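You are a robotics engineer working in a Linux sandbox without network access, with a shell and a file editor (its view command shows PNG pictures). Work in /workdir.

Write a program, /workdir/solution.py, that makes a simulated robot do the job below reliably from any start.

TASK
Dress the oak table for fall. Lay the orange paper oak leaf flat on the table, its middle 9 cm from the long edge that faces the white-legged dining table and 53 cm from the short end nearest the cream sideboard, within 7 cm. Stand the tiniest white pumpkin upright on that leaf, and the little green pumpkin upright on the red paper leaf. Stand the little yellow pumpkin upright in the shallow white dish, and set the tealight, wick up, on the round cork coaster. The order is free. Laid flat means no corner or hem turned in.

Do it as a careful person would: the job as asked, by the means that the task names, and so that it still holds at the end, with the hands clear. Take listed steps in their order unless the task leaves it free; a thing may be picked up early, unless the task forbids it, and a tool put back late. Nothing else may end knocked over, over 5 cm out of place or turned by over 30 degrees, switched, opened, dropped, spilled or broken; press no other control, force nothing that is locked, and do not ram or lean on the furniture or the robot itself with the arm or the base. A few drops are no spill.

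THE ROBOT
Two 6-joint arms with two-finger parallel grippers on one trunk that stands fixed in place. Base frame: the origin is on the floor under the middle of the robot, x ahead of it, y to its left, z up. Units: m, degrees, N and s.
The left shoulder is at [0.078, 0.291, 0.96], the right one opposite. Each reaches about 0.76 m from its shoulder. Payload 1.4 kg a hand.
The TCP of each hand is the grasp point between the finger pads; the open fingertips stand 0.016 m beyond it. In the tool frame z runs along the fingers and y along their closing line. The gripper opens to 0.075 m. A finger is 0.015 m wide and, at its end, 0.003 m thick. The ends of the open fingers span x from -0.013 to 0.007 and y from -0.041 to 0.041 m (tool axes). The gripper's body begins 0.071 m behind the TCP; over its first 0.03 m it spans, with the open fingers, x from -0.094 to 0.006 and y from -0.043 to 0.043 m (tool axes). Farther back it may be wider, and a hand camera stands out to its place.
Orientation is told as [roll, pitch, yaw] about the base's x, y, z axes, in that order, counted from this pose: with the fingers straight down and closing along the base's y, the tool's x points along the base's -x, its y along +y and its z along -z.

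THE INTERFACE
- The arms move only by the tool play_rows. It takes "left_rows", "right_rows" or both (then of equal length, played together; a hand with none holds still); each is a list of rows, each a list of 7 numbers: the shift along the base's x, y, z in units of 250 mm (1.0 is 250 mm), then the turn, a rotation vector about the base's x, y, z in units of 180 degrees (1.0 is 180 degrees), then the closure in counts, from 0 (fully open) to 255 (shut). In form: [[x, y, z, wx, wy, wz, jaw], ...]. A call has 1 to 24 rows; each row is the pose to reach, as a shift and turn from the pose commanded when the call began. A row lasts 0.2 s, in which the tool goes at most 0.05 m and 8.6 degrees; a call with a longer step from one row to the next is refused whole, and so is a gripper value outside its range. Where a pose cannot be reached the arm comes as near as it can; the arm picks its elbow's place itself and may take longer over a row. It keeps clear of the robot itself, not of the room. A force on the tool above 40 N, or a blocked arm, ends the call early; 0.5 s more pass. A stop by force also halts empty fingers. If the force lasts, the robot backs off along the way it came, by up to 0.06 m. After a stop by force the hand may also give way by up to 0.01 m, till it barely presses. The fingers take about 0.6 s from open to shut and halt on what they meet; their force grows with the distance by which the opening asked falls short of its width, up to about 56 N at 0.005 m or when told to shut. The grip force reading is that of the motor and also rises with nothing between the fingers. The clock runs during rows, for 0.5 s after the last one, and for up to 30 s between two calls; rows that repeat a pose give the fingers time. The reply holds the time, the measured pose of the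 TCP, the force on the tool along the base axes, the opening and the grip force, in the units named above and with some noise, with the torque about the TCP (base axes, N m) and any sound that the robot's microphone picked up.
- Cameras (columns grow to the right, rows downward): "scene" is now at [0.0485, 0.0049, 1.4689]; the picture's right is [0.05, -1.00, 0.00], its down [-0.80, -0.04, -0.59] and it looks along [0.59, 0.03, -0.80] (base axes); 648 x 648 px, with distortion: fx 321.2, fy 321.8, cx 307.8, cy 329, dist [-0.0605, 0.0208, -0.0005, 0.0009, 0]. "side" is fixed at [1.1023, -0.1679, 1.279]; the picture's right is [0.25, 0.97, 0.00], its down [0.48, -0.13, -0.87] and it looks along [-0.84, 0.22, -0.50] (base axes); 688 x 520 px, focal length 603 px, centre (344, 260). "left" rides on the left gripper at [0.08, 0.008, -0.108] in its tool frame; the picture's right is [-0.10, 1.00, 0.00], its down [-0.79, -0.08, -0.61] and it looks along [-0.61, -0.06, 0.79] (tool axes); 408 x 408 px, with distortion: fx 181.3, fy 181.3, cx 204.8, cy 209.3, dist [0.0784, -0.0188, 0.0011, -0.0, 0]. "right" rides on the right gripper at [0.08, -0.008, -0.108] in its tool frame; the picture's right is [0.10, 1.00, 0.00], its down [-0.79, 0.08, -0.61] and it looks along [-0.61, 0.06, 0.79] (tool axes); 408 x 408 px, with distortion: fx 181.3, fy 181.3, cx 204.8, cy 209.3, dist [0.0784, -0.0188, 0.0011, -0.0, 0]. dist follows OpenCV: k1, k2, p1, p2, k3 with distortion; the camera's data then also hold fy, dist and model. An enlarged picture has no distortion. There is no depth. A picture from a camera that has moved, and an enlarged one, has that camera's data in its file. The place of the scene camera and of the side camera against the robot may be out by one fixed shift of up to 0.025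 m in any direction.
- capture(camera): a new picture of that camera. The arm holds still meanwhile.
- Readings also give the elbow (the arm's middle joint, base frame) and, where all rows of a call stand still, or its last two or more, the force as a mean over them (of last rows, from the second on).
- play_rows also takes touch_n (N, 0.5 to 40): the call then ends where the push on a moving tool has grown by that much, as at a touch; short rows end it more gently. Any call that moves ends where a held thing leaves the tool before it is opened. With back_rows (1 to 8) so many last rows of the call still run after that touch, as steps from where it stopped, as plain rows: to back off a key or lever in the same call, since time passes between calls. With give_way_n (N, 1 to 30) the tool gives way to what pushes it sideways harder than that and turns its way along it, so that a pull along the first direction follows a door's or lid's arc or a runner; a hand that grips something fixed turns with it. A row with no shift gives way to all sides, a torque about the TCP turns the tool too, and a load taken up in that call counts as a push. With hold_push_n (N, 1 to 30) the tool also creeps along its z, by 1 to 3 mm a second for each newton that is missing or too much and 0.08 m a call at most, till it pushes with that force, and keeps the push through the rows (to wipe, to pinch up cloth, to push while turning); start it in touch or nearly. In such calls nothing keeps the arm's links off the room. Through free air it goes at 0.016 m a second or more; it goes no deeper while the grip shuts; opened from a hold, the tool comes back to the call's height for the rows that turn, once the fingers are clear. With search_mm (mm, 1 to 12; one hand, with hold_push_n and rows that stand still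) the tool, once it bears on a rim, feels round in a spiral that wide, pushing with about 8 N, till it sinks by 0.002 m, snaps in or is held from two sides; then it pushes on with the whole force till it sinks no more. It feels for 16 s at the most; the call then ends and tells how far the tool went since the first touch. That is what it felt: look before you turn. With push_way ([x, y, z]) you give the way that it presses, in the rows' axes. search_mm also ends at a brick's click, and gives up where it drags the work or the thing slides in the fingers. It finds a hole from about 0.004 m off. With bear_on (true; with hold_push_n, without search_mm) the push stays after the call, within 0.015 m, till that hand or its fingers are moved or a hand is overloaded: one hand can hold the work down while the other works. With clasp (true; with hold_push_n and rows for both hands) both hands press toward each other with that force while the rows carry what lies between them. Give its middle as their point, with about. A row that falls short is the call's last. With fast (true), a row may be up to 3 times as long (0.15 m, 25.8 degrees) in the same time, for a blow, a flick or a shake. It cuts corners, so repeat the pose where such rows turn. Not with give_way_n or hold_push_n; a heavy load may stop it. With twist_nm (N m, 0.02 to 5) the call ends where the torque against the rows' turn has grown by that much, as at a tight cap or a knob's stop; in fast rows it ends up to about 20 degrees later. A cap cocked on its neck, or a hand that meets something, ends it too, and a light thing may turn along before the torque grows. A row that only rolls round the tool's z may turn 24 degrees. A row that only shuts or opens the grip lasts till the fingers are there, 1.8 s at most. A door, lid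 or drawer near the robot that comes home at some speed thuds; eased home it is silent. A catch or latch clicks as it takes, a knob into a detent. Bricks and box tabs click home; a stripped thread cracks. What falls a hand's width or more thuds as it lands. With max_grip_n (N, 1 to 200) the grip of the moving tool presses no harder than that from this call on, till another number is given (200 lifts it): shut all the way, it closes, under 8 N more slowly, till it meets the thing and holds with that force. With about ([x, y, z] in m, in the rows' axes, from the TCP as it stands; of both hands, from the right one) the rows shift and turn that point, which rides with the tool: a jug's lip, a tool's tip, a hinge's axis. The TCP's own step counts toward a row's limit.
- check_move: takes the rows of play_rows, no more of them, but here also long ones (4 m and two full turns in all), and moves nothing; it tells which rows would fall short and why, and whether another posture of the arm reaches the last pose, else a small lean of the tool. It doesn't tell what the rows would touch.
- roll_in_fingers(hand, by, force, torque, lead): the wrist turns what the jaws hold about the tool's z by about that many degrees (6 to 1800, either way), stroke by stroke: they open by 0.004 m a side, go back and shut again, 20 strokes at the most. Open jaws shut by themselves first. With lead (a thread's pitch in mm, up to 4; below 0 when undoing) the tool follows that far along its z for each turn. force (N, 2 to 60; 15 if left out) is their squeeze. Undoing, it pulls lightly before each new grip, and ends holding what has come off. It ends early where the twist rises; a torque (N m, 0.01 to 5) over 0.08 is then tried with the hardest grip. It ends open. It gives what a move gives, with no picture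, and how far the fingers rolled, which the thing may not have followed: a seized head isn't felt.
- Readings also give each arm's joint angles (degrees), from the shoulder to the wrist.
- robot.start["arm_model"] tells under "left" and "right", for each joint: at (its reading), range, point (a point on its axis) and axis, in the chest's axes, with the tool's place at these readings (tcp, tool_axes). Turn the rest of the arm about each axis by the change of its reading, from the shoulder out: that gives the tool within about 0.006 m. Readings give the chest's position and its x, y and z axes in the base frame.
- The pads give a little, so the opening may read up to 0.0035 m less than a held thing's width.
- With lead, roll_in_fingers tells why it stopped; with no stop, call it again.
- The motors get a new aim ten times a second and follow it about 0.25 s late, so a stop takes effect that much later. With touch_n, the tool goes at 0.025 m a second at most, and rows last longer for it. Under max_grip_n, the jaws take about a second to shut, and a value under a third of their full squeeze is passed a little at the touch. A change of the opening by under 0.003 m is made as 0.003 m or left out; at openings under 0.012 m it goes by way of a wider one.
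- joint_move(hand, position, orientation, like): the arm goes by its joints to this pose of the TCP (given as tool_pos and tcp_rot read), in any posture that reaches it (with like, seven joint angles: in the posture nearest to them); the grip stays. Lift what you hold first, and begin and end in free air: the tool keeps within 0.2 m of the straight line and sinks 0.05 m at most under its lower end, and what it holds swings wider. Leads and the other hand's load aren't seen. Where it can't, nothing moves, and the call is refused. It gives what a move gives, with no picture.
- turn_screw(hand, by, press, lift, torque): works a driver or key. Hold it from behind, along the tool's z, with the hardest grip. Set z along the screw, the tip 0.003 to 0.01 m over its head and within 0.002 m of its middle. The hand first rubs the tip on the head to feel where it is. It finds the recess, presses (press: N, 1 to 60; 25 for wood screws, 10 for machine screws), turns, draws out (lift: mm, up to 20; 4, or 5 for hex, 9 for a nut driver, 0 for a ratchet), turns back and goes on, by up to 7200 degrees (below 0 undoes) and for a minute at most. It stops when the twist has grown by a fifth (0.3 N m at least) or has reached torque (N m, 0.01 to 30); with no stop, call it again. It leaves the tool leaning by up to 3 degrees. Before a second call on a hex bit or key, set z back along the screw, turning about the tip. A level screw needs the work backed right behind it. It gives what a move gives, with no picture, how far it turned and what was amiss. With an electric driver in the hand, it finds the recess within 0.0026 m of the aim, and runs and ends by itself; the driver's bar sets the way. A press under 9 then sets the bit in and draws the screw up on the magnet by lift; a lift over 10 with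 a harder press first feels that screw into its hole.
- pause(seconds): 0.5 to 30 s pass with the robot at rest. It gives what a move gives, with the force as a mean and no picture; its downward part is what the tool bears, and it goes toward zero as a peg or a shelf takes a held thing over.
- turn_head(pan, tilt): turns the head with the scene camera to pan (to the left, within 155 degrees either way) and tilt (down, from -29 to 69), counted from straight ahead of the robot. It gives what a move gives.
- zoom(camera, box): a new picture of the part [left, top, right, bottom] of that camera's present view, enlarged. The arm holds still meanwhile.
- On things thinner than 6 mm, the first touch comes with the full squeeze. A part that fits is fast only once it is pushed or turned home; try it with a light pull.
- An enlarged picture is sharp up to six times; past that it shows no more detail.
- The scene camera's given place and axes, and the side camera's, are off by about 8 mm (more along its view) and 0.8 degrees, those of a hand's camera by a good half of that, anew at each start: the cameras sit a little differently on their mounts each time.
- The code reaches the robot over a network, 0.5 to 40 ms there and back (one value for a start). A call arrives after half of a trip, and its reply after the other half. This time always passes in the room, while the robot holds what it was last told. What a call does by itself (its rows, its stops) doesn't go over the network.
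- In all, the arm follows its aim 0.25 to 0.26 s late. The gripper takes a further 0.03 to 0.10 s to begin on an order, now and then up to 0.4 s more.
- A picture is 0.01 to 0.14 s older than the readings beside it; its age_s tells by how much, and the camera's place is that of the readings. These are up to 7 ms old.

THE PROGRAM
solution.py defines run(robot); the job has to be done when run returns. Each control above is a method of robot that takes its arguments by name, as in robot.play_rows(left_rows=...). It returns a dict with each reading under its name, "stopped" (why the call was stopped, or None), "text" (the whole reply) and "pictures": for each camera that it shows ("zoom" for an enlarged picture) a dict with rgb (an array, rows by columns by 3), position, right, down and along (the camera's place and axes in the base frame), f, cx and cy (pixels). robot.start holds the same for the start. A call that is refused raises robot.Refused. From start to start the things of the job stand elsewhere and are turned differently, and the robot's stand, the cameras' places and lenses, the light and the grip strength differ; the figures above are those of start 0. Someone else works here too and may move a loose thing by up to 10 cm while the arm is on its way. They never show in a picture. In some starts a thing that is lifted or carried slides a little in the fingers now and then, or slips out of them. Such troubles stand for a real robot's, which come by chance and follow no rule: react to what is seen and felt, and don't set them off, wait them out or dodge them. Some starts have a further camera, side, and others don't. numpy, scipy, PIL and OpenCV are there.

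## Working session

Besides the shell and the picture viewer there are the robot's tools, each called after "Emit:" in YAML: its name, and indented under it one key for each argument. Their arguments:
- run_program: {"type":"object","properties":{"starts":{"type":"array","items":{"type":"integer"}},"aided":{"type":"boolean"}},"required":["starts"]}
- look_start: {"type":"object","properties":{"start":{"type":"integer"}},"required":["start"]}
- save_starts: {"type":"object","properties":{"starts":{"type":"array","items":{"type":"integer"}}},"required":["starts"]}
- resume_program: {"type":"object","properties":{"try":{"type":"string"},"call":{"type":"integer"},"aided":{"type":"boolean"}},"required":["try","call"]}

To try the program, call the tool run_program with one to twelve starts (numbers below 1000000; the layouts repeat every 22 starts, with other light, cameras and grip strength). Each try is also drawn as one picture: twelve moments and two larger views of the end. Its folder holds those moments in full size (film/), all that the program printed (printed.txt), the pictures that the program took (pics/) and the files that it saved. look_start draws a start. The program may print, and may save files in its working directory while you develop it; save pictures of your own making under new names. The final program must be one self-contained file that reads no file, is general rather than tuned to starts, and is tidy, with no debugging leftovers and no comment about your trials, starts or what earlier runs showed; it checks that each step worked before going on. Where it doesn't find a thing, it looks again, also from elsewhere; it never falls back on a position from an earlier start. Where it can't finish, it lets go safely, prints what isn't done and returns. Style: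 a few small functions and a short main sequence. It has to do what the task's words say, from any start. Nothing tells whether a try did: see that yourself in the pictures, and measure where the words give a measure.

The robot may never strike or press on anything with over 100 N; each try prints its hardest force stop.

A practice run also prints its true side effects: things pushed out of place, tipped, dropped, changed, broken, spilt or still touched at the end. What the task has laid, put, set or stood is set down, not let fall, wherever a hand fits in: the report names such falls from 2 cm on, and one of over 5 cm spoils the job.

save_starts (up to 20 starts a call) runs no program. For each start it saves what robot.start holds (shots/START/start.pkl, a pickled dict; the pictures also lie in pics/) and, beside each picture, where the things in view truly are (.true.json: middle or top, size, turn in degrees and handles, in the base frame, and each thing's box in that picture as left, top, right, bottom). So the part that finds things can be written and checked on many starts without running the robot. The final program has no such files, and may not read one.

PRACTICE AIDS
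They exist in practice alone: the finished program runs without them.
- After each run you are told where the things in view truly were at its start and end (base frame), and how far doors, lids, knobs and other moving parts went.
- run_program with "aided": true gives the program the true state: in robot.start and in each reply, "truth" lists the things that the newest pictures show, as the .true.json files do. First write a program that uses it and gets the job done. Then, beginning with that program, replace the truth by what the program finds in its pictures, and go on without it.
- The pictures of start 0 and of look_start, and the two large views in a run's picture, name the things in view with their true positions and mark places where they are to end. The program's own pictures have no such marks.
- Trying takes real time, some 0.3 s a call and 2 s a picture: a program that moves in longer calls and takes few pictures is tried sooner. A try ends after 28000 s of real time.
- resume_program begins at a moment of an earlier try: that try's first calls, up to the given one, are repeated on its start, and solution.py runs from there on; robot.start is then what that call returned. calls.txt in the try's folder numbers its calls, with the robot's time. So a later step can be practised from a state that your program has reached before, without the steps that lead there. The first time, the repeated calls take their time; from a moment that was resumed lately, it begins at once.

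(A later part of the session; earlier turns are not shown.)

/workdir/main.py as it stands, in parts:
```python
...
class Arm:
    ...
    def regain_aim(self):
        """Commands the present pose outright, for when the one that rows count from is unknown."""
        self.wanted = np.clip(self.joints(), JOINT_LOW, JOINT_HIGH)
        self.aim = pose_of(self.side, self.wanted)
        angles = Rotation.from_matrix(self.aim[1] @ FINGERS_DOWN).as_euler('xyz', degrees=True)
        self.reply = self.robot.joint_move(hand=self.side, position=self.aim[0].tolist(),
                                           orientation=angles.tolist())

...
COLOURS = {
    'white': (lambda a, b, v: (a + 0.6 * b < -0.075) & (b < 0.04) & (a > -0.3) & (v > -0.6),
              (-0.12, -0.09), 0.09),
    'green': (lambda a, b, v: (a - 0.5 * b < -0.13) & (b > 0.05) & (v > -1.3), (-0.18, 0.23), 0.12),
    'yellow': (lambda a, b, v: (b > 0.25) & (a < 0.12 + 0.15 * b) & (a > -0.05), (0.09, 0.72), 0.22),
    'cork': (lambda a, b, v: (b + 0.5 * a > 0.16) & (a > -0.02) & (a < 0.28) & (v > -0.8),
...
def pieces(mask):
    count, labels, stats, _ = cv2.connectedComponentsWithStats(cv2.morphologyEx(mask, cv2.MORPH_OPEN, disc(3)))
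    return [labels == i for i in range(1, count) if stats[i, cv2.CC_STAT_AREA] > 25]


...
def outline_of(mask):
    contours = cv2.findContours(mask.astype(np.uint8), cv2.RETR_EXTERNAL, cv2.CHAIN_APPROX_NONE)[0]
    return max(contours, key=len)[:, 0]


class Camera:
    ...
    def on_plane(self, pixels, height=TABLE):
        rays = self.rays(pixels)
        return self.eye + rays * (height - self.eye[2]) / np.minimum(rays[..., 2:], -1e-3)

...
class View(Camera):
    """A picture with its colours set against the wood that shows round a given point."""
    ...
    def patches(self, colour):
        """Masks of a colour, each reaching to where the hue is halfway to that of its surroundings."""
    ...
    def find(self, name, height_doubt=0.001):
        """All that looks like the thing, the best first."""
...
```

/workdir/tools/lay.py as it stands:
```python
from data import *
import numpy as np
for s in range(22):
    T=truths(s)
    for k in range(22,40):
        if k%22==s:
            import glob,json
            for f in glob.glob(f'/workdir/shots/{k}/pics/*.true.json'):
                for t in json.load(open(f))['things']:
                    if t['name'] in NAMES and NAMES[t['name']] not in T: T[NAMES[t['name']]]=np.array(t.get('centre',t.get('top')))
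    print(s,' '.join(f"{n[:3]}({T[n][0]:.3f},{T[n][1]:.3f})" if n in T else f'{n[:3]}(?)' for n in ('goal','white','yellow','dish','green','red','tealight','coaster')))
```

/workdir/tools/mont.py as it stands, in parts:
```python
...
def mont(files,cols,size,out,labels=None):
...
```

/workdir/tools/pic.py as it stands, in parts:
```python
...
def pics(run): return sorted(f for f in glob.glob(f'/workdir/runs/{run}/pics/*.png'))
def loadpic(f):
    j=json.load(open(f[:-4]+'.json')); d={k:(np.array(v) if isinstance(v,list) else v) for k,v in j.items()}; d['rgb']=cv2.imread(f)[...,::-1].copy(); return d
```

```bash
cd /workdir && sed -n 640,1000p main.py; cat debug.py
```

```text
    room = room.reshape(tilt.shape)
    merit = room - 0.6 * np.maximum(room - ROOMY, 0) - 6e-5 * (abs(tilt - 20) + abs(roll)) - 3e-5 * abs(swing)
    return tcp.reshape(*tilt.shape, 3), axes.reshape(*tilt.shape, 3, 3), room, merit


def foot_of(scene, name):
    return scene.place(name) - KINDS[name].level * UP


def route(side, name, hold, start, end, obstacles):
    """The lowest clear way for a held thing between two poses, straight or by a detour; or None."""
    spheres = np.r_[hand_spheres(2 * KINDS[name].radius), [[*hold.point, KINDS[name].radius * 0.9]]]
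    across = np.cross(unit(end[0] - start[0]), UP)
    for lift in (0.04, 0.07, 0.10, 0.13):
        first, last = ((tcp + lift * UP, axes) for tcp, axes in (start, end))
        middle = [part[1] for part in between(first, last, 3)]
        ways = [[first, (middle[0] + aside * across, middle[1]), last] for aside in (0, 0.04, -0.04, 0.08, -0.08, 0.12, -0.12)]
        needed = np.clip(room_at(side, *between(first, last, 2), spheres, obstacles).min() - 0.002, TIGHT, ROOMY)
        for way in ways:
            if all(room_at(side, *between(a, b), spheres, obstacles).min() >= needed for a, b in zip(way, way[1:])):
                return way
    return None


def plan_carry(scene, name, goal, slack, sides):
    """The best way to carry a thing; the hand keeps its tilt and roll, so it stays upright."""
    hold, obstacles, options = grasp_of(name), scene.obstacles(but=name), []
    for side in sides:
        tcp, axes, room, merit = stances(side, foot_of(scene, name), hold, obstacles)
        for short in np.linspace(0, slack, 3) if room.max() >= TIGHT else ():
            spot = goal + short * unit(flat(SHOULDERS[side] - goal))
            end_tcp, end_axes, end_room, end_merit = stances(side, spot, hold, obstacles)
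            ends = merit.max(2), end_merit.max(2)
            total = np.minimum(*ends) + 0.2 * np.add(*ends) - 0.3 * short
            both = np.unravel_index(total.argmax(), total.shape)
            here, there = (*both, merit[both].argmax()), (*both, end_merit[both].argmax())
            options.append((total.max(), Step(min(room[here], end_room[there]), carry, side, name, hold,
                                              (tcp[here], axes[here]), (end_tcp[there], end_axes[there]), spot)))
    for _, step in sorted(options, key=lambda option: -option[0]):
        if step.room >= TIGHT and route(step.side, name, hold, step.start, step.end, obstacles):
            return step
    return None


def plan_slide(scene, name, goal, slack, sides):
    """The best way to slide a flat thing under the shut fingertips, which press ahead of its middle."""
    hold, obstacles, foot, options = press_of(name), scene.obstacles(but=name), foot_of(scene, name), []
    ahead = unit(goal - foot)
    for side in sides:
        tcp, axes, room, merit = stances(side, foot + 0.35 * KINDS[name].radius * ahead, hold, obstacles)
        tcp, axes, ease = tcp[room > 0], axes[room > 0], (merit - room)[room > 0]
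        for short in np.linspace(0, slack, 4) if len(tcp) else ():
            way = np.linspace(0, 1, 10)[1:, None] * (goal - short * ahead - foot)
            beside = obstacles.query(foot + way[3:] + 0.004 * UP)[0].min() - KINDS[name].radius
            least = np.min([room[room > 0], *(room_at(side, tcp + by, axes, hand_spheres(0), obstacles) for by in way[::2])], 0)
            least = np.minimum(least, beside + TIGHT)
            best = (least + ease).argmax()
            options.append((least[best] + ease[best] - 0.25 * short, Step(
                least[best], slide, side, name, hold, (tcp[best], axes[best]), (tcp[best] + way[-1], axes[best]), foot + way[-1])))
    options = [option for option in options if option[1].room >= TIGHT]
    return max(options, key=lambda option: option[0])[1] if options else None


def plan_job(scene, name):
    job = JOBS[name]
    if np.isinf(scene.off_base(name)) or job.base in scene.open_jobs():
        return None
    goal = flat(scene.place(job.base)) + (TABLE + job.seat) * UP
    if name == 'oak leaf':
        return plan_slide(scene, name, goal, job.slack, SHOULDERS)
    if any(norm(flat(scene.places[other] - goal)) < KINDS[name].radius + KINDS[other].radius
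           for other in SOLIDS if other != name and other in scene.places):
        return None
    return plan_carry(scene, name, goal, job.slack, SHOULDERS)


def free_spots(scene, name, toward):
    """Bare places on the table for a thing, the least roundabout first."""
    spots = scene.corner + np.mgrid[0.07:0.45:0.03, 0.07:0.7:0.03].reshape(2, -1).T @ scene.axes
    gaps = [norm(flat(spots - place), axis=1) - KINDS[other].radius for other, place in scene.places.items() if other != name]
    gaps += [scene.obstacles(but=name).query(spots)[0] - 0.02]
    spots = spots[np.min(gaps, 0) > KINDS[name].radius + 0.025]
    from_here = norm(flat(spots - scene.place(name)), axis=1)
    order = np.argsort(from_here + 0.7 * norm(flat(spots - toward), axis=1))
    return spots[order][from_here[order] > 0.03]


def plan_help(scene, name):
    """A move after which a job can be done: the thing into reach, or another out of the way."""
    if np.isinf(scene.off_base(name)) or JOBS[name].base in scene.open_jobs():
        return None
    here, there = scene.place(name), scene.place(JOBS[name].base)
    for helper in sorted(set(SOLIDS) & set(scene.places), key=lambda other: other != name):
        if helper != name and not plan_job(scene.changed(helper, -UP), name):
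            continue
        found = []
        for spot in free_spots(scene, helper, there if helper == name else scene.place(helper))[:40]:
            step = plan_carry(scene, helper, spot, 0, SHOULDERS)
            if not step and helper == 'tealight':
                step = plan_slide(scene, helper, spot, 0, SHOULDERS)
            then = step and plan_job(scene.changed(helper, spot + KINDS[helper].level * UP), name)
            if then:
                found.append((min(step.room, then.room) + 0.1 * (step.action is carry), step))
            if len(found) == 6:
                break
        if found:
            return max(found, key=lambda option: option[0])[1]
    return None


def next_step(scene):
    """The first job with ample room, else the roomiest, else a move that makes one possible."""
    tight = []
    for name in scene.open_jobs():
        step = plan_job(scene, name)
        if step and step.room >= ROOMY:
            return step
        tight += [step] if step else []
    if tight:
        return max(tight, key=lambda step: step.room)
    return next(filter(None, (plan_help(scene, name) for name in scene.open_jobs())), None)


# ------------------------------------------------------------------ doing


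def backed(pose, distance):
    return pose[0] + distance * way_out(pose[1]), pose[1]


def fits(arm, scene, step, pose):
    spheres, obstacles = hand_spheres(step.hold.opening), scene.obstacles(but=step.name)
    return room_at(arm.side, pose[0][None], pose[1][None], spheres, obstacles)[0] > -0.001


def close_in(arm, head, scene, step, stops):
    """Nears a thing look by look; returns by how much it stands off where it was planned."""
    (tcp, axes), planned, gap = step.start, scene.place(step.name), np.zeros(3)
    arm.opening = step.hold.opening
    arm.unfold(*backed(step.start, HOVER))
    for back in stops:
        if back < HOVER:
            arm.line(backed((tcp + gap, axes), back), stride=0.015)
        seen = arm.look().spot(step.name, planned + gap, 0.05 if back == HOVER else 0.015)
        if seen is not None:
            gap = flat(seen - planned)
        if seen is None or norm(gap) > 0.025 or not fits(arm, scene.shifted(gap), step, (tcp + gap, axes)):
            head.from_hand = {} if seen is None else {step.name: seen}
            arm.line(backed(arm.pose(), HOVER - back))
            raise Trouble(f'the {step.name} is not where it was thought to be')
    return gap


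def pick_up(arm, name, tcp, axes):
    if name == 'tealight':
        arm.line((tcp + 0.009 * UP, axes), stride=0.008)
        arm.feel_down(0.021)
        arm.line((flat(tcp) + (arm.pose()[0][2] + 0.002) * UP, axes))
    else:
        arm.line((tcp, axes), stride=0.008)
    arm.set_fingers(0)
    if not 1.5 < arm.width() / KINDS[name].radius < 2.3:
        arm.set_fingers(OPEN)
        arm.line(backed(arm.pose(), HOVER), stride=0.015)
        raise Trouble(f'the fingers missed the {name}')


def bring(arm, scene, step, end):
    """Carries the held thing over its goal and follows a base that has been moved.

    Returns the pose at which to set it down, which is where it stood if the way is barred.
    """
    start = here = arm.pose()
    base, way_back = JOBS[step.name].base, []
    onto_base = base in scene.places and norm(flat(step.goal - scene.place(base))) < 0.045
    for _ in range(3):
        way = route(arm.side, step.name, step.hold, here, end, scene.obstacles(but=step.name))
        if way is None or not fits(arm, scene, step, end):
            break
        arm.line(way[0], stride=0.01)
        arm.line(*way[1:], stride=0.02)
        if not arm.holds():
            raise Trouble(f'the {step.name} has slipped out')
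        seen = arm.look().spot(base, scene.place(base), 0.14, 0.45) if onto_base else None
        gap = np.zeros(3) if seen is None else flat(seen - scene.place(base))
        if norm(gap) < 0.025:
            return end[0] + gap * bool(KINDS[base].height), end[1]
        scene, here, end = scene.changed(base, scene.place(base) + gap), end, (end[0] + gap, end[1])
        way_back = way[::-1] + way_back
    if way_back:
        arm.line(*way_back, stride=0.02)
    return start


def set_down(arm, hold, tcp, axes):
    arm.line((tcp + 0.012 * UP, axes), stride=0.008)
    arm.feel_down(0.036)
    arm.set_fingers(hold.opening)
    arm.line(backed(arm.pose(), HOVER), stride=0.012)


def carry(arm, head, scene, step):
    gap = close_in(arm, head, scene, step, (HOVER, 0.04, 0.025))
    pick_up(arm, step.name, step.start[0] + gap, step.start[1])
    end = step.end[0] + gap + (arm.pose()[0] - step.start[0]) * UP, step.end[1]
    set_down(arm, step.hold, *bring(arm, scene.shifted(gap), step._replace(goal=step.goal + gap), end))


def slide(arm, head, scene, step):
    gap = close_in(arm, head, scene, step, (HOVER,) if step.name == 'oak leaf' else (HOVER, 0.04))
    (start, axes), (end, _) = step.start, step.end
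    arm.line((start + gap + 0.012 * UP, axes), stride=0.01)
    if not arm.feel_down(0.03):
        raise Trouble(f'the fingers did not meet the {step.name}')
    pressing = gap + (arm.pose()[0][2] - 0.008) * UP
    arm.line((flat(start) + pressing, axes), (flat(end) + pressing, axes), stride=0.008, free=False)
    arm.line((arm.pose()[0] + HOVER * UP, axes), stride=0.012)


def look_over(arms, point, distance):
    """The view of the nearer hand from above a point of the table."""
    arm = min(arms.values(), key=lambda arm: norm(point - SHOULDERS[arm.side]))
    arm.opening = OPEN
    arm.unfold(*backed((point, attitude(heading(point - SHOULDERS[arm.side]), 30.0)), distance))
    arm.check_camera()
    view = arm.look()
    arm.park()
    return view


def align(head, arms):
    """Lets a hand see one of the things, for the head camera's measures to be set by."""
    scene = head.survey()
    for name in (name for name in ('dish', 'coaster', *SOLIDS) if name in scene.places):
        seen = look_over(arms, scene.place(name), 0.11).spot(name, scene.place(name), 0.15)
        if seen is not None:
            head.from_hand = {name: seen}
            return


def take_stock(head, arms):
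    """Surveys the table, and looks with the hands for what the head does not find."""
    scene = head.survey()
    for spot in ((0.15, 0.25), (0.12, 0.48), (0.28, 0.36)):
        if missing := [name for name in KINDS if name not in scene.places]:
            view = look_over(arms, scene.corner + spot @ scene.axes, 0.17)
            sightings = [(each, name) for name in missing for each in view.find(name, 0.01)]
            known = [(Sighting(2, place), name) for name, place in scene.places.items()]
            for name, (_, place) in best_of(known + sightings).items():
                scene = scene.changed(name, place if name in scene.places else flat(place) + (TABLE + KINDS[name].level) * UP)
    return scene


def attempt(robot, action, *arguments):
    try:
        return action(*arguments)
    except (Trouble, robot.Refused) as trouble:
        print(f'Trouble: {trouble}')
        return None


def run(robot):
    head, arms = Head(robot), {side: Arm(robot, side) for side in SHOULDERS}
    for arm in arms.values():
        arm.park()
        arm.regain_aim()
        arm.check_camera()
    head.face_work()
    align(head, arms)
    scene = take_stock(head, arms)
    for _ in range(16):
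        step = next_step(scene)
        if step is None:
            break
        attempt(robot, step.action, arms[step.side], head, scene, step)
        attempt(robot, arms[step.side].park)
        scene = take_stock(head, arms)
    left = scene.open_jobs()
    print(f'Not in place: {", ".join(left)}.' if left else 'The table is dressed.')


# ================= dev only =================
import time as _time, pickle as _pickle
np.set_printoptions(precision=1, suppress=True, linewidth=200)
_NAMES={'little yellow pumpkin':'yellow pumpkin','little green pumpkin':'green pumpkin','tiny white pumpkin':'white pumpkin','tealight':'tealight','white candle dish':'dish','coaster':'coaster','paper oak leaf':'oak leaf','red paper leaf':'red leaf'}
_T={}; _R=[None]; _log=open('log.txt','w')
def _p(*a): print(*a,file=_log,flush=True)
class _Robot:
    def __init__(s,r): s.r=r; s.start=r.start; s.Refused=r.Refused; s.n=0; s.t=0; s.pics=[]
    def __getattr__(s,k):
        f=getattr(s.r,k)
        def g(**kw):
            r=f(**kw); s.n+=1; s.t=r.get('time',s.t)
            for t in r.get('truth',()) or ():
                if t['name'] in _NAMES and 'centre' in t: _T[_NAMES[t['name']]]=(np.array(t['centre']),t.get('tilt'))
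            if r.get('stopped'): _p('  STOPPED',s.n,r['stopped'],'|',r['text'][:300])
            if 'sound' in r and r['sound']: _p('  SOUND',s.n,r['sound'])
            if k=='zoom': s.last=r['pictures']['zoom']
            return r
        return g
def _wrap(owner,name,after):
    f=getattr(owner,name) if owner else globals()[name]
    def g(*a,**k):
        r=f(*a,**k); after(r,*a,**k); return r
    setattr(owner,name,g) if owner else globals().__setitem__(name,g)
def _at(): return f'[{_R[0].n} {_R[0].t:.0f}s]'
def _err(n,p): return ((p-_T[n][0])[:2]*1000).round(0) if n in _T else ''
def _survey(sc,head):
    _p(_at(),'survey shift',head.shift*1000,' '.join(f"{n[:3]}{_err(n,p)}" for n,p in sc.places.items()),'MISSING',[n for n in KINDS if n not in sc.places],'off',{n[:3]:round(min(sc.off_base(n),9)*1000) for n in JOBS},'tilts',{n[:3]:t[1] for n,t in _T.items() if t[1]})
_wrap(Head,'survey',_survey)
def _step(st,sc):
    if st:
        z=st.start[1][:,2]; _p(_at(),'STEP',st.action.__name__,st.name,st.side,f'room {st.room*1000:.0f} tilt {np.degrees(np.arccos(-z[2])):.0f} roll {np.degrees(np.arctan2(st.start[1][2,1],-st.start[1][2,0])):.0f}','from',st.start[0]*1000,'to',st.goal*1000)
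_wrap(None,'next_step',_step)
def _follow(r,arm,way,stride=0.03,free=True):
    want=pose_of(arm.side,np.array(way[-1])); p=arm.pose()
    _p(_at(),'   move' if free else '   touch',f'z {p[0][2]*1000:.1f}','err',(p[0]-want[0])*1000,'dq',(arm.joints()-way[-1]).round(2).tolist(),'F',arm.reply[arm.side+'_wrist_force'],f'w {arm.width()*1000:.1f}')
_wrap(Arm,'follow',_follow)
_wrap(Arm,'set_fingers',lambda r,arm,o:_p(_at(),'  fingers',o,f'w {arm.width()*1000:.1f}',arm.reply[arm.side+'_grip_force'],'fr',arm.friction.round(2).tolist()))
_wrap(Arm,'feel_down',lambda r,arm,*a,**k:_p(_at(),'  felt',r,f'z {arm.pose()[0][2]*1000:.1f}'))
_wrap(None,'mount_error',lambda r,*a:_p(_at(),'  mount',None if r is None else r*1000))
def _spot(r,v,name,expected,*a,**k):
    _p(_at(),'  spot',name,None if r is None else ((r-expected)*1000,f'dz {(r[2]-TABLE-KINDS[name].level)*1000:.1f}','vs true',_err(name,r)),'q',[round(s.quality,2) for s in v.find(name,0.006)][:3] if r is None or _VERBOSE else '')
_VERBOSE=True
_wrap(View,'spot',_spot)
_run=run
def run(robot):
    _R[0]=_Robot(robot); t=_time.time()
    _run(_R[0]); _p('real',_time.time()-t)
```

```bash
cd /workdir && ls runs | tail -12 && cat tools/lg.sh; cat tools/pic.py tools/mont.py tools/off2.py; nproc; free -g
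```

```text
007_start36
007_start4
007_start43
007_start6
008_start0
009_start1
010_start1
011_start0
012_start10
012_start15
012_start19
012_start36
#!/bin/sh
# short log of a run: no move lines
grep -v -e '  move' -e '  touch' -e ' mount' /workdir/runs/$1/log.txt | sed -e 's/array//g' -e "s/'//g" -e 's/  */ /g' -e 's/ fr \[.*//' -e 's/MISSING \[\] //' -e 's/ tilts {}//' | cut -c1-${2:-200}
import json,glob,cv2,numpy as np,sys
sys.path.insert(0,'/workdir')
def pics(run): return sorted(f for f in glob.glob(f'/workdir/runs/{run}/pics/*.png'))
def loadpic(f):
    j=json.load(open(f[:-4]+'.json')); d={k:(np.array(v) if isinstance(v,list) else v) for k,v in j.items()}; d['rgb']=cv2.imread(f)[...,::-1].copy(); return d
import sys,cv2,numpy as np
def mont(files,cols,size,out,labels=None):
    ims=[]
    for i,f in enumerate(files):
        im=cv2.imread(f) if isinstance(f,str) else f
        if im is None: im=np.zeros((size,size,3),np.uint8)
        s=size/max(im.shape[:2]); im=cv2.resize(im,None,fx=s,fy=s,interpolation=cv2.INTER_AREA if s<1 else cv2.INTER_CUBIC)
        c=np.zeros((size,size,3),np.uint8); c[:im.shape[0],:im.shape[1]]=im[:size,:size]
        lab=labels[i] if labels else (f[-28:] if isinstance(f,str) else str(i))
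        cv2.putText(c,lab,(3,14),0,0.45,(0,255,0),1)
        ims.append(c)
    while len(ims)%cols: ims.append(np.zeros_like(ims[0]))
    cv2.imwrite(out,np.vstack([np.hstack(ims[i:i+cols]) for i in range(0,len(ims),cols)]))
if __name__=='__main__':
    mont(sys.argv[4:],int(sys.argv[2]),int(sys.argv[3]),sys.argv[1])
from off import *
refs=pickle.load(open('/workdir/tools/refs.pkl','rb'))
for s in map(int,sys.argv[1:]) if len(sys.argv)>1 else range(22):
    sc=layout(s,refs[{10:10,14:36,11:36,17:36}.get(s,43)]); t=time.time()
    out,left=play(sc); print(s,f'{time.time()-t:.0f}s',' | '.join(out),'LEFT '+str(left) if left else '',flush=True)
2
               total        used        free      shared  buff/cache   available
Mem:               3           0           3           0           0           3
Swap:              0           0           0
```

```bash
cd /workdir && python3 tools/lay.py 2>&1 | head -40; cat tools/off.py; cat tools/data.py
```

```text
0 goa(0.420,-0.120) whi(0.453,0.013) yel(0.447,0.357) dis(0.430,0.170) gre(0.675,0.156) red(0.615,0.290) tea(0.683,-0.103) coa(0.660,0.050)
1 goa(0.370,-0.120) whi(0.430,0.045) yel(0.377,0.367) dis(0.380,0.170) gre(0.526,0.158) red(0.565,0.290) tea(0.451,-0.039) coa(0.610,0.050)
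2 goa(0.420,-0.120) whi(0.484,0.018) yel(0.386,0.342) dis(0.430,0.170) gre(0.643,0.174) red(0.615,0.290) tea(0.700,-0.121) coa(0.660,0.050)
3 goa(0.470,-0.120) whi(0.544,-0.027) yel(0.511,0.308) dis(0.480,0.170) gre(0.623,0.149) red(0.665,0.290) tea(0.704,-0.103) coa(0.710,0.050)
4 goa(0.470,-0.170) whi(0.596,-0.023) yel(0.444,0.281) dis(0.480,0.120) gre(0.711,0.113) red(0.665,0.240) tea(0.721,-0.166) coa(0.710,0.000)
5 goa(0.420,-0.170) whi(0.519,-0.008) yel(0.495,0.259) dis(0.430,0.120) gre(0.592,0.098) red(0.615,0.240) tea(0.503,-0.146) coa(0.660,0.000)
6 goa(0.420,-0.170) whi(0.517,-0.041) yel(0.453,0.255) dis(0.430,0.120) gre(0.646,0.111) red(0.615,0.240) tea(0.559,-0.186) coa(0.660,0.000)
7 goa(0.420,-0.170) whi(0.460,-0.039) yel(0.432,0.303) dis(0.430,0.120) gre(0.646,0.123) red(0.615,0.240) tea(0.686,-0.178) coa(0.660,0.000)
8 goa(0.420,-0.170) whi(0.445,-0.031) yel(0.444,0.281) dis(0.430,0.120) gre(0.634,0.108) red(0.615,0.240) tea(0.606,-0.155) coa(0.660,0.000)
9 goa(0.420,-0.170) whi(0.509,-0.125) yel(0.445,0.273) dis(0.430,0.120) gre(0.710,0.122) red(0.615,0.240) tea(0.662,-0.164) coa(0.660,0.000)
10 goa(0.629,-0.106) whi(0.606,-0.025) yel(0.335,0.238) dis(0.431,0.106) gre(0.563,0.160) red(0.477,0.322) tea(0.774,-0.011) coa(0.679,0.184)
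11 goa(0.370,-0.220) whi(0.452,-0.087) yel(0.352,0.206) dis(0.380,0.070) gre(0.582,0.080) red(0.565,0.190) tea(0.502,-0.183) coa(0.610,-0.050)
12 goa(0.470,-0.120) whi(0.596,0.109) yel(0.420,0.321) dis(0.480,0.170) gre(0.703,0.180) red(0.665,0.290) tea(0.624,-0.033) coa(0.710,0.050)
13 goa(0.370,-0.120) whi(0.493,-0.047) yel(0.407,0.365) dis(0.380,0.170) gre(0.601,0.173) red(0.565,0.290) tea(0.613,-0.129) coa(0.610,0.050)
14 goa(0.370,-0.220) whi(0.522,-0.170) yel(0.410,0.219) dis(0.380,0.070) gre(0.561,0.061) red(0.565,0.190) tea(0.699,-0.277) coa(0.610,-0.050)
15 goa(0.470,-0.120) whi(0.655,0.168) yel(0.461,0.335) dis(0.480,0.170) gre(0.761,0.162) red(0.665,0.290) tea(0.661,-0.108) coa(0.710,0.050)
16 goa(0.370,-0.120) whi(0.506,-0.075) yel(0.399,0.309) dis(0.380,0.170) gre(0.640,0.161) red(0.565,0.290) tea(0.607,-0.119) coa(0.610,0.050)
17 goa(0.370,-0.220) whi(0.416,-0.094) yel(0.338,0.255) dis(0.380,0.070) gre(0.590,0.066) red(0.565,0.190) tea(0.516,-0.136) coa(0.610,-0.050)
18 goa(0.420,-0.170) whi(0.495,-0.023) yel(0.430,0.293) dis(0.430,0.120) gre(0.624,0.112) red(0.615,0.240) tea(0.665,-0.105) coa(0.660,0.000)
19 goa(0.488,0.177) whi(0.448,0.344) yel(0.203,0.523) dis(0.290,0.389) gre(0.498,0.594) red(0.336,0.605) tea(0.507,0.296) coa(0.537,0.467)
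20 goa(0.470,-0.170) whi(0.488,-0.006) yel(0.493,0.293) dis(0.480,0.120) gre(0.752,0.125) red(0.665,0.240) tea(0.672,-0.108) coa(0.710,0.000)
21 goa(0.420,-0.170) whi(0.444,-0.092) yel(0.458,0.279) dis(0.430,0.120) gre(0.605,0.121) red(0.615,0.240) tea(0.524,-0.199) coa(0.660,0.000)
"""offline planner test: true layouts + clutter from a saved picture"""
import sys,time,pickle,glob,json; sys.path.insert(0,'/workdir')
import main as M, numpy as np
from data import *
np.set_printoptions(precision=3,suppress=True,linewidth=200)
LONG={'yellow':'yellow pumpkin','green':'green pumpkin','white':'white pumpkin','tealight':'tealight','dish':'dish','coaster':'coaster','oak':'oak leaf','red':'red leaf'}
A=load()
def seen(s):
    from t5 import calibrated
    _,x=calibrated(s,A[s]['D'][2]); pan=M.heading(np.array(A[s]['D'][1]['pic']['along']))
    T=truths(s,A[s]['D'][1]['truth']); around=M.turn(2,pan)@[0.55,0,M.TABLE]
    v=M.View(A[s]['D'][2]['pic'],x[3:],around); P={n:v.find(n)[0].place for n in M.KINDS if v.find(n)}
    d=np.median([M.flat(T[k]-P[n]) for k,n in LONG.items() if n in P],0)
    w=M.View(A[s]['D'][1]['pic'],x[3:],around); c,ax=M.table_frame(w,np.array([*P.values()]))
    return M.Scene(P,c,ax,M.clutter_in(w,c,ax,P)).shifted(d),T
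def layout(s,ref):
    T=truths(s)
    for f in glob.glob(f'/workdir/shots/{s+22}/pics/*.true.json'):
        for t in json.load(open(f))['things']:
            if t['name'] in NAMES and NAMES[t['name']] not in T: T[NAMES[t['name']]]=np.array(t.get('centre',t.get('top')))
    right=M.unit(M.flat(T['oak']-T['goal'])); yaw=round((M.heading(right)+90)/45)*45; ax=(M.turn(2,yaw)*[1,-1,1]).T[:2]
    c=T['goal']-np.array([.09,.53])@ax
    loc=(ref.clutter-ref.corner)@ref.axes.T
    return M.Scene({n:np.r_[T[k][:2],M.TABLE+M.KINDS[n].level] for k,n in LONG.items()},c,ax,c+loc@ax+(ref.clutter[:,2:]-M.TABLE)*M.UP)
def describe(st):
    def a(p): 
        z=p[1][:,2]; return f"y{M.heading(z)-M.heading(p[0]-M.SHOULDERS[st.side]):.0f}"
    z=st.start[1][:,2]; t=np.degrees(np.arccos(-z[2])); roll=np.degrees(np.arctan2(st.start[1][2,1],-st.start[1][2,0]))
    return f"{st.name[:3]}{'~' if st.action is M.slide else ''} {st.side[0]} r{st.room*1000:.0f} t{t:.0f}"+(f" ro{roll:.0f}" if abs(roll)>1 else '')+f" {a(st.start)}>{a(st.end)}"
def play(sc):
    out=[]
    for _ in range(10):
        st=M.next_step(sc)
        if st is None: break
        lift=''
        if st.action is M.carry:
            w=M.route(st.side,st.name,st.hold,st.start,st.end,sc.obstacles(but=st.name)); l=round((w[0][0]-st.start[0])[2]*100); lift=f' L{l}' if l>4 else ''
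        sc=sc.changed(st.name,st.goal+M.KINDS[st.name].level*M.UP); off=sc.off_base(st.name)*1000
        out.append(describe(st)+lift+(f' o{off:.0f}' if off>1 else ''))
    return out,sc.open_jobs()
if __name__=='__main__':
    refs={s:seen(s) for s in A}
    import cv2; from mont import mont
    ims=[]
    for s,(sc,T) in refs.items():
        print(s,len(sc.places),(sc.place('leaf spot')-T['goal'])*1000,len(sc.clutter))
        im=np.zeros((300,560,3),np.uint8); loc=(sc.clutter-sc.corner)@sc.axes.T
        for (u,v),z in zip(loc,sc.clutter[:,2]): cv2.circle(im,(int(v*500),299-int(u*500)),2,(80,int((z-.78)*1200),255),-1)
        for n,p in sc.places.items(): u,v=(p-sc.corner)@sc.axes.T; cv2.circle(im,(int(v*500),299-int(u*500)),int(M.KINDS[n].radius*500),(0,255,0),1)
        ims.append(im)
    cv2.imwrite('/workdir/view/a.png',np.vstack([np.hstack(ims[i:i+2]) for i in range(0,8,2)]))
    pickle.dump({s:r[0] for s,r in refs.items()},open('/workdir/tools/refs.pkl','wb'))
import pickle,glob,numpy as np,cv2
def load(pat='/workdir/runs/007_start*/data.pkl'):
    return {int(f.split('start')[1].split('/')[0]):pickle.load(open(f,'rb')) for f in sorted(glob.glob(pat))}
def bgr(p): return np.ascontiguousarray(p['rgb'][...,::-1])
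import json
NAMES={'little yellow pumpkin':'yellow','little green pumpkin':'green','tiny white pumpkin':'white','tealight':'tealight','white candle dish':'dish','candle dish':'dish','coaster':'coaster','paper oak leaf':'oak','red paper leaf':'red','table edge near the pumpkin candle':'goal'}
def truths(s,live=()):
    T={}
    for th in [json.load(open(f))['things'] for f in glob.glob(f'/workdir/shots/{s%22}/pics/*.true.json')]+[live]:
        for t in th:
            if t['name'] in NAMES: T[NAMES[t['name']]]=np.array(t.get('centre',t.get('top')))
    return T
```

```bash
cd /workdir && mkdir -p view && python3 tools/mont.py view/a.png 2 640 start0/pics/000_scene.png start0/pics/000_side.png && tools/lg.sh 012_start15 170 | head -70
```

```text
[14 25s] spot dish (([ 6.7, 3.4, -9.1]), dz -9.2, vs true, ([25., -1.])) q [1.0, 0.0]
[18 28s] survey shift [0. 0. 9.2] yel[23. -5.] gre[22. -2.] dis[24. -1.] coa whi[23. -1.] oak[25. 1.] red[23. -5.] tea[24. 1.] off {tea: 164, gre: 157, oak: 174, whi: 498
[24 46s] spot dish (([-28.8, -5. , 6.7]), dz 8.1, vs true, ([-5., -6.])) q [0.96, 0.21, 0.0]
[28 49s] survey shift [-28.9 -5.1 9.2] yel[ -6. -10.] gre[-7. -7.] dis[-5. -6.] coa[-5. -5.] whi[-6. -6.] oak[-4. -4.] red[ -6. -10.] tea[-5. -4.] off {tea: 164, gre: 157
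[28 49s] STEP slide oak leaf right room 24 tilt 20 roll 0 from [ 462.1 -281. 794. ] to [ 463.8 -129.9 780. ]
[31 58s] spot oak leaf (([3.1, 8.5, 0. ]), dz 0.0, vs true, ([-0., 4.])) q [np.float64(0.92)]
[37 65s] felt True z 796.8
[45 84s] survey shift [-28.9 -5.1 9.2] yel[ -6. -10.] gre[-7. -7.] whi[-6. -6.] dis[-5. -6.] coa[-5. -5.] oak[-7. -3.] red[ -6. -10.] tea[-5. -4.] off {tea: 164, gre: 157
[45 84s] STEP carry white pumpkin left room 24 tilt 35 roll 0 from [645.5 162.4 803.8] to [ 466.4 -130.4 780. ]
[48 96s] spot white pumpkin (([5.4, 1.3, 4. ]), dz 4.6, vs true, ([-1., -5.])) q [0.92, 0.92, 0.83]
[50 98s] spot white pumpkin (([0.8, 3.5, 4.2]), dz 4.7, vs true, ([-0., -2.])) q [0.92, 0.12, 0.0]
[52 99s] spot white pumpkin (([-0.7, 0.9, 4.5]), dz 5.0, vs true, ([-1., -1.])) q [1.0, 0.0, 0.0]
[55 104s] fingers 0 w 50.0 9.1
[58 109s] spot oak leaf (([ 0.5, -17.7, 0. ]), dz 0.0, vs true, ([ -1., -16.])) q [np.float64(0.8)]
[64 114s] felt True z 803.4
[66 116s] fingers 0.075 w 75.0 0.1
[73 132s] survey shift [-28.9 -5.1 9.2] yel[ -6. -10.] gre[-7. -7.] whi[-5. -3.] dis[-5. -6.] coa[-5. -5.] oak[-8. -3.] red[ -6. -10.] tea[-5. -4.] off {tea: 164, gre: 15
[73 132s] STEP carry yellow pumpkin left room 16 tilt 20 roll 0 from [451.7 325. 810.8] to [475.1 164.5 786. ]
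[76 144s] spot yellow pumpkin (([1.5, 6.2, 4.8]), dz 5.5, vs true, ([-5., -4.])) q [1.0]
[78 145s] spot yellow pumpkin (([-0.8, 1.7, 4.3]), dz 5.0, vs true, ([-6., -2.])) q [1.0]
[80 146s] spot yellow pumpkin (([0.1, 0.4, 3.2]), dz 3.9, vs true, ([-6., -1.])) q [1.0, 1.0, 1.0]
[83 150s] fingers 0 w 68.2 8.5
[86 154s] spot dish (([ 0.3, -10.8, 0.9]), dz 2.0, vs true, ([-4., -8.])) q [0.71, 0.67, 0.62]
[92 159s] felt True z 819.3
[94 161s] fingers 0.075 w 75.0 0.0
[101 174s] survey shift [-28.9 -5.1 9.2] yel[-5. -6.] gre[-7. -7.] whi[-5. -3.] dis[-5. -5.] coa[-5. -5.] oak[-7. -4.] red[ -6. -10.] tea[-5. -4.] off {tea: 164, gre: 157
[101 174s] STEP carry green pumpkin left room 10 tilt 56 roll 30 from [751.1 157.1 806.6] to [658.8 280. 780. ]
[104 184s] spot green pumpkin (([5.4, 8.1, 4. ]), dz 3.3, vs true, ([-2., 1.])) q [1.0, 1.0, 0.38]
[106 186s] spot green pumpkin (([0.1, 1. , 3.7]), dz 3.1, vs true, ([-2., 2.])) q [0.92, 0.42, 0.04]
[108 187s] spot green pumpkin (([ 1.6, -2.9, 3.3]), dz 2.7, vs true, ([-0., -1.])) q [0.83, 0.46, 0.38]
[111 191s] fingers 0 w 61.9 8.7
[114 194s] spot red leaf (([15.8, -2.1, 0. ]), dz 0.0, vs true, ([17., -6.])) q [np.float64(0.89)]
[121 200s] felt True z 813.1
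[123 202s] fingers 0.075 w 74.7 0.0
[130 216s] survey shift [-28.9 -5.1 9.2] yel[-5. -6.] gre[-7. -8.] whi[-5. -3.] dis[-5. -5.] coa[-5. -5.] oak[-7. -4.] red[ -9. -12.] tea[-5. -4.] off {tea: 164, gre: 4, 
[130 216s] STEP carry tealight right room 24 tilt 40 roll 0 from [ 649. -116.1 797.5] to [624.1 -91.3 780. ]
[133 228s] spot tealight (([0.9, 5.9, 2.6]), dz 3.7, vs true, ([-4., 1.])) q [1.0, 1.0, 0.0]
[135 230s] spot tealight (([0.5, 1.2, 2.4]), dz 3.5, vs true, ([-4., 3.])) q [0.92, 0.92, 0.92]
[137 231s] spot tealight (([-0.1, -0.6, 2.5]), dz 3.6, vs true, ([-4., 2.])) q [0.88, 0.88, 0.83]
[143 236s] felt True z 797.8
[146 240s] fingers 0 w 37.1 11.6
[155 250s] felt True z 800.3
[157 252s] fingers 0.06 w 60.0 0.0
[164 267s] survey shift [-28.9 -5.1 9.2] yel[-5. -6.] gre[-7. -9.] whi[-5. -3.] dis[-5. -5.] coa[-5. -5.] oak[-7. -3.] red[ -8. -12.] tea[-5. -4.] off {tea: 156, gre: 5, 
[164 267s] STEP carry tealight left room 8 tilt 50 roll 0 from [615.9 -83.4 796.3] to [704.9 44.5 786. ]
[167 277s] spot tealight (([1. , 1.3, 6.9]), dz 8.3, vs true, ([-4., -3.])) q [1.0, 1.0, 1.0]
[169 279s] spot tealight (([ 5.2, -1.5, 5.5]), dz 6.9, vs true, ([ 1., -5.])) q [0.83, 0.83, 0.83]
[171 280s] spot tealight None q [0.83, 0.79, 0.79]
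[178 295s] survey shift [-28.9 -5.1 9.2] yel[-5. -6.] gre[-7. -8.] whi[-5. -3.] dis[-5. -5.] coa[-5. -5.] oak[-8. -3.] red[ -9. -12.] tea[-5. -4.] off {tea: 156, gre: 4, 
[178 295s] STEP carry tealight left room 8 tilt 50 roll 0 from [616.1 -83.3 796.2] to [705. 44.5 786. ]
[181 306s] spot tealight (([-0.7, 3.5, 8.6]), dz 9.9, vs true, ([-5., -1.])) q [1.0, 1.0, 1.0]
[183 308s] spot tealight (([ 8.8, -4.8, 5.3]), dz 6.6, vs true, ([ 4., -6.])) q [0.79, 0.79, 0.79]
[185 309s] spot tealight (([ 3.1, -2.2, 4.4]), dz 5.8, vs true, ([ 7., -8.])) q [0.75, 0.75, 0.0]
[189 313s] felt True z 801.0
[192 317s] fingers 0 w 36.3 9.4
[199 322s] felt True z 809.6
[201 324s] fingers 0.06 w 60.4 0.1
[208 340s] survey shift [-28.9 -5.1 9.2] yel[-5. -6.] gre[-7. -8.] whi[-5. -3.] dis[-5. -5.] coa[-5. -5.] oak[-7. -4.] red[ -9. -12.] tea[-4. -5.] off {tea: 160, gre: 4, 
[208 340s] STEP carry tealight left room 8 tilt 50 roll 0 from [617.6 -88.8 796.2] to [704.9 44.5 786. ]
[211 351s] spot tealight (([-0.8, 1.6, 7.8]), dz 9.1, vs true, ([-5., -3.])) q [1.0, 1.0, 1.0]
[213 353s] spot tealight (([ 9.3, -2.7, 5. ]), dz 6.3, vs true, ([ 4., -6.])) q [0.92, 0.92, 0.92]
[215 354s] spot tealight (([ 3. , -2.7, 4.7]), dz 5.9, vs true, ([ 7., -9.])) q [0.71, 0.71, 0.0]
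[219 358s] felt True z 800.6
[222 362s] fingers 0 w 37.0 12.1
[229 367s] felt True z 801.3
[231 370s] fingers 0.06 w 60.0 0.1
[238 386s] survey shift [-28.9 -5.1 9.2] yel[-5. -6.] gre[-7. -8.] whi[-5. -3.] dis[-5. -5.] coa[-5. -6.] oak[-7. -3.] red[ -8. -12.] tea[-4. -4.] off {tea: 162, gre: 4, 
[238 386s] STEP carry tealight left room 8 tilt 50 roll 0 from [619.3 -92.6 796.3] to [704.9 44.4 786. ]
[241 397s] spot tealight (([0.4, 1.1, 7.5]), dz 8.9, vs true, ([-4., -3.])) q [1.0, 1.0, 1.0]
[243 398s] spot tealight (([ 5.6, -1.6, 5.9]), dz 7.3, vs true, ([ 1., -4.])) q [0.79, 0.79, 0.79]
```

View /workdir/view/a.png

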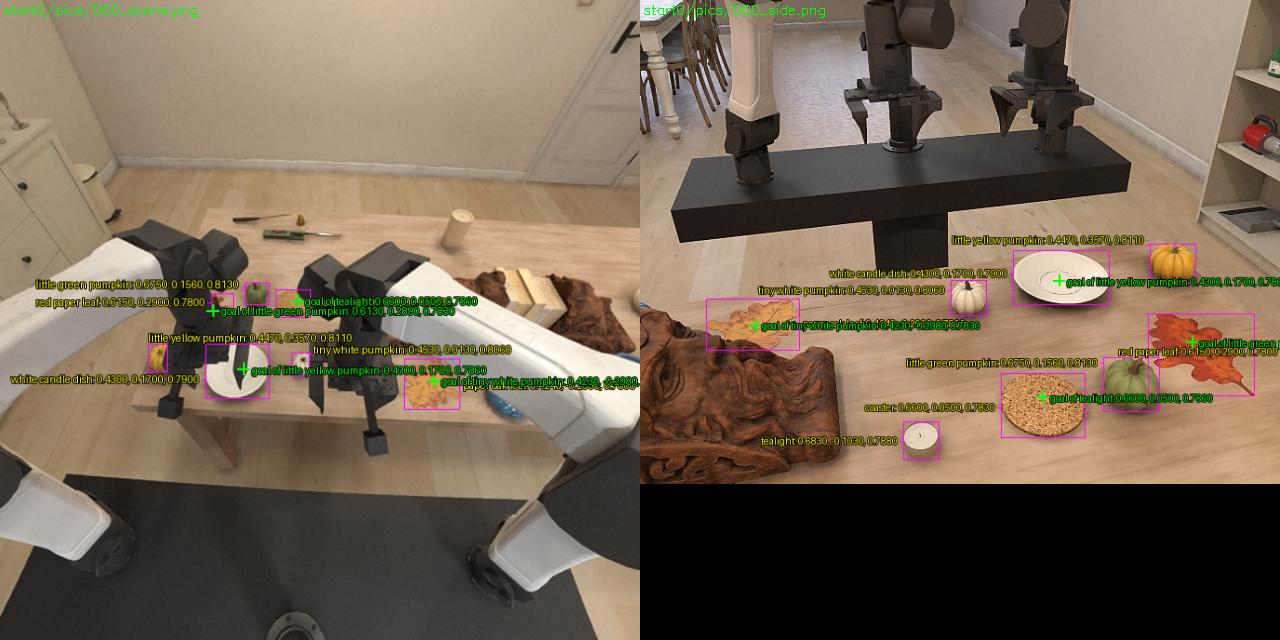

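```bash
cd /workdir && tools/lg.sh 012_start10 190 | head -24; ls runs/012_start10/pics | grep png | head -40 | tr '\n' ' '
```

```text
[14 25s] spot dish (([ 1.2, -0.4, -4.1]), dz -4.0, vs true, ([ -6., -13.])) q [0.75]
[20 31s] survey shift [0. 0. 4.] yel[ -7. -14.] dis[ -6. -12.] coa gre[ -9. -15.] oak[ -6. -18.] red[ -5. -18.] whi[ -6. -16.] tea[ -5. -16.] off {tea: 218, gre: 179, oak: 179, whi: 257, yel
[26 48s] spot dish (([ 6.5, 23.2, -9.5]), dz -9.0, vs true, ([ 0., 11.])) q [0.96, 0.38, 0.21]
[32 54s] survey shift [ 6.6 23.2 4. ] yel[-1. 10.] gre[-2. 9.] coa[-1. 8.] whi[1. 7.] red[2. 5.] oak[1. 5.] dis[ 0. 11.] tea[2. 7.] off {tea: 219, gre: 179, oak: 180, whi: 257, yel: 163}
[32 54s] STEP carry green pumpkin left room 24 tilt 20 roll 0 from [558.2 169.5 808.9] to [478.8 327.3 780. ]
[35 64s] spot green pumpkin (([-5.5, -5.3, -5.8]), dz -6.1, vs true, ([-7., 3.])) q [1.0, 1.0, 1.0]
[37 66s] spot green pumpkin (([ 3.4, -1.5, -3.9]), dz -4.1, vs true, ([-4., 2.])) q [1.0, 1.0, 1.0]
[39 67s] spot green pumpkin (([ 1.5, -0.7, -3.5]), dz -3.7, vs true, ([-3., 1.])) q [1.0, 1.0, 1.0]
[42 71s] fingers 0 w 61.8 6.4
 STOPPED 43 stopped in row 5 (left hand): the held thing left the tool; the commanded pose is now the measured one | time: 72.6
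left_tool_pos: [0.5557, 0.1642, 0.8483]
left_tcp_rot: [-0.1, -19.2, -14.4]
left_wrist_force: [2.4, -1.0, -1.3]
left_torque: [-0.01, -0.04, 0.06]
left_width: 0.0486
left_grip_force: 0.1
left_joint angles: [15.3, 51.5, 0.0, 60.1, 49.2, 90.2, 0.9]
left_elbow: [0.2791, 0.24, 1.124]
right_tool
[49 78s] felt True z 836.5
[51 80s] fingers 0.075 w 75.1 0.1
[57 93s] survey shift [ 6.6 23.2 4. ] yel[-1. 10.] coa[-1. 8.] oak[1. 5.] whi[0. 8.] dis[-0. 11.] red[2. 6.] gre[-1. 9.] tea[1. 8.] off {tea: 218, gre: 164, oak: 180, whi: 258, yel: 162}
[57 93s] STEP carry green pumpkin left room 24 tilt 20 roll 0 from [532.7 173.4 808.8] to [478.8 327.5 780. ]
[60 104s] spot green pumpkin (([-4.6, -5.3, -4.4]), dz -4.7, vs true, ([-6., 3.])) q [1.0, 1.0, 1.0]
000_left.png 000_right.png 000_scene.png 000_side.png 005_zoom.png 011_zoom.png 013_zoom.png 015_zoom.png 017_zoom.png 020_zoom.png 022_zoom.png 024_zoom.png 028_zoom.png 029_zoom.png 034_zoom.png 037_zoom.png 039_zoom.png 043_zoom.png 045_zoom.png 048_zoom.png 068_zoom.png 070_zoom.png 074_zoom.png 076_zoom.png 079_zoom.png 086_zoom.png 102_zoom.png 104_zoom.png 108_zoom.png 110_zoom.png 112_zoom.png 119_zoom.png 134_zoom.png 136_zoom.png 140_zoom.png 146_zoom.png 148_zoom.png 152_zoom.png 158_zoom.png 160_zoom.png 
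```

```bash
cd /workdir && grep -n "spot oak" runs/012_start10/log.txt | head -3 | cut -c1-200; cat > tools/t10.py <<'E'
from pic import *; import main as M, json
from mont import mont
fs=pics('012_start10')
ims=[]
for f in fs:
    p=loadpic(f)
    if 'position' not in p or p['position'][2]>1.2 or p['position'][1]>-0.1 or p['position'][0]<0.3: continue
    v=M.View(p,0,np.array([.75,-.23,.78]))
    rule,typ,tol=M.COLOURS['orange']
    m=rule(*v.tone.transpose(2,0,1)).astype(np.uint8)
    print(f[-14:],[(int(x.sum()),np.median(v.tone[x],0).round(2).tolist()) for x in M.pieces(m)][:8],[round(float(s.quality),2) for s in v.find('oak leaf')])
    ims+=[p['rgb'][...,::-1].copy(),np.dstack([m*255]*3)]
    if len(ims)>=2: break
mont(ims,2,480,'/workdir/view/a.png')
E
cd tools && python3 t10.py
```

```text
89:[117 190s]   spot oak leaf None q []
95:[127 214s]   spot oak leaf None q []
101:[137 238s]   spot oak leaf None q []
s/140_zoom.png [(5605, [0.17000000178813934, 0.33000001311302185, -0.11999999731779099]), (124, [0.20000000298023224, 0.07999999821186066, -0.5299999713897705]), (39, [0.18000000715255737, 0.07999999821186066, -0.4699999988079071]), (46, [0.23000000417232513, 0.10000000149011612, -0.5299999713897705]), (41, [0.23999999463558197, 0.11999999731779099, -0.550000011920929])] []
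```

View /workdir/view/a.png

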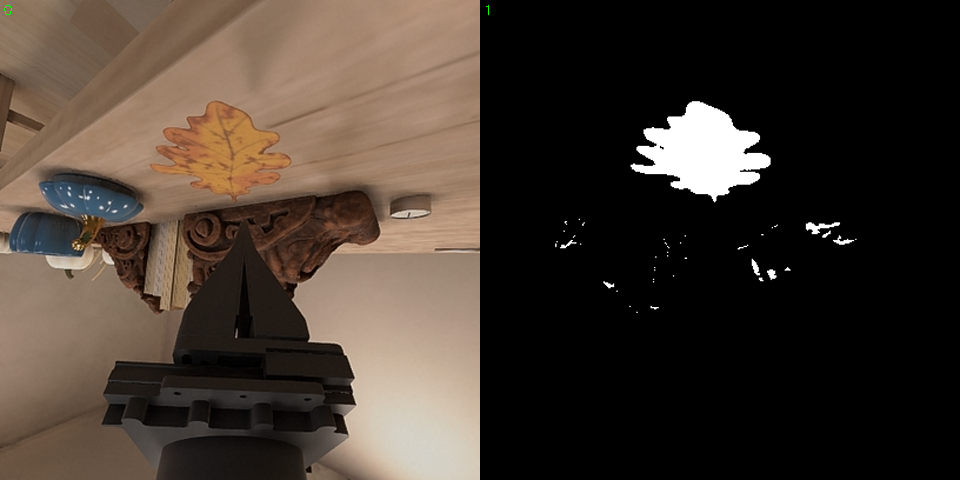

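```bash
cd /workdir/tools && cat > t10.py <<'E'
from pic import *; import main as M, json
p=loadpic('/workdir/runs/012_start10/pics/140_zoom.png'); print(p['position'],p['along'])
v=M.View(p,0,np.array([.75,-.23,.78]))
for x in v.patches('orange'):
    e=v.on_plane(M.outline_of(x))[:,:2].astype(np.float32); print(x.sum(),cv2.contourArea(e),e.min(0),e.max(0))
E
python3 t10.py; sed -n 84,90p ../runs/012_start10/log.txt | cut -c1-200; grep mount ../runs/012_start10/log.txt
```

```text
[ 0.5583 -0.2419  0.8821] [ 0.9787  0.1919 -0.0731]
5640 0.01696679841768889 [ 0.69756293 -0.29988217] [ 0.92674696 -0.1545306 ]
[108 169s]    move z 898.8 err [-0.5  0.2 -3. ] dq [0.0, 0.31, 0.25, -0.26, -0.07, 0.19] F [0.0, 0.2, -3.1] w 75.1
[110 177s]    move z 1061.8 err [ 2.7 -3.3 -2.9] dq [0.02, -0.52, 0.97, 0.16, -0.23, 0.29] F [1.7, -4.7, -4.4] w 75.1
[114 181s] survey shift [ 6.6 23.2  4. ] yel[-2. 11.] gre[-0.  7.] coa[-1.  8.] oak[1. 5.] whi[0. 7.] dis[-0. 11.] red[-1.  5.] tea[1. 8.] MISSING [] off {'tea': 218, 'gre': 6, 'oak': 180, 'whi': 258,
[114 181s] STEP slide oak leaf right room 7 tilt 48 roll 0 from [ 729.7 -210.4  788.5] to [ 638.  -108.7  780. ]
[116 190s]    move z 869.5 err [ 1.2 -0.4  0.7] dq [-0.06, 0.13, -0.27, -0.06, 0.06, 0.04] F [-4.3, -0.8, 2.2] w 0.0
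[117 190s]   spot oak leaf None q []
[118 191s]    move z 869.5 err [-0.8 -0.6 -0. ] dq [-0.03, -0.18, 0.27, 0.0, -0.05, 0.04] F [-8.3, -1.3, -1.6] w 0.0
[4 10s]   mount [ 0.7 -1.1 -4.7]
[8 20s]   mount [ 3.1 -0.9 -4.1]
[23 40s]   mount [ 1.4 -1.8 -2.9]
```

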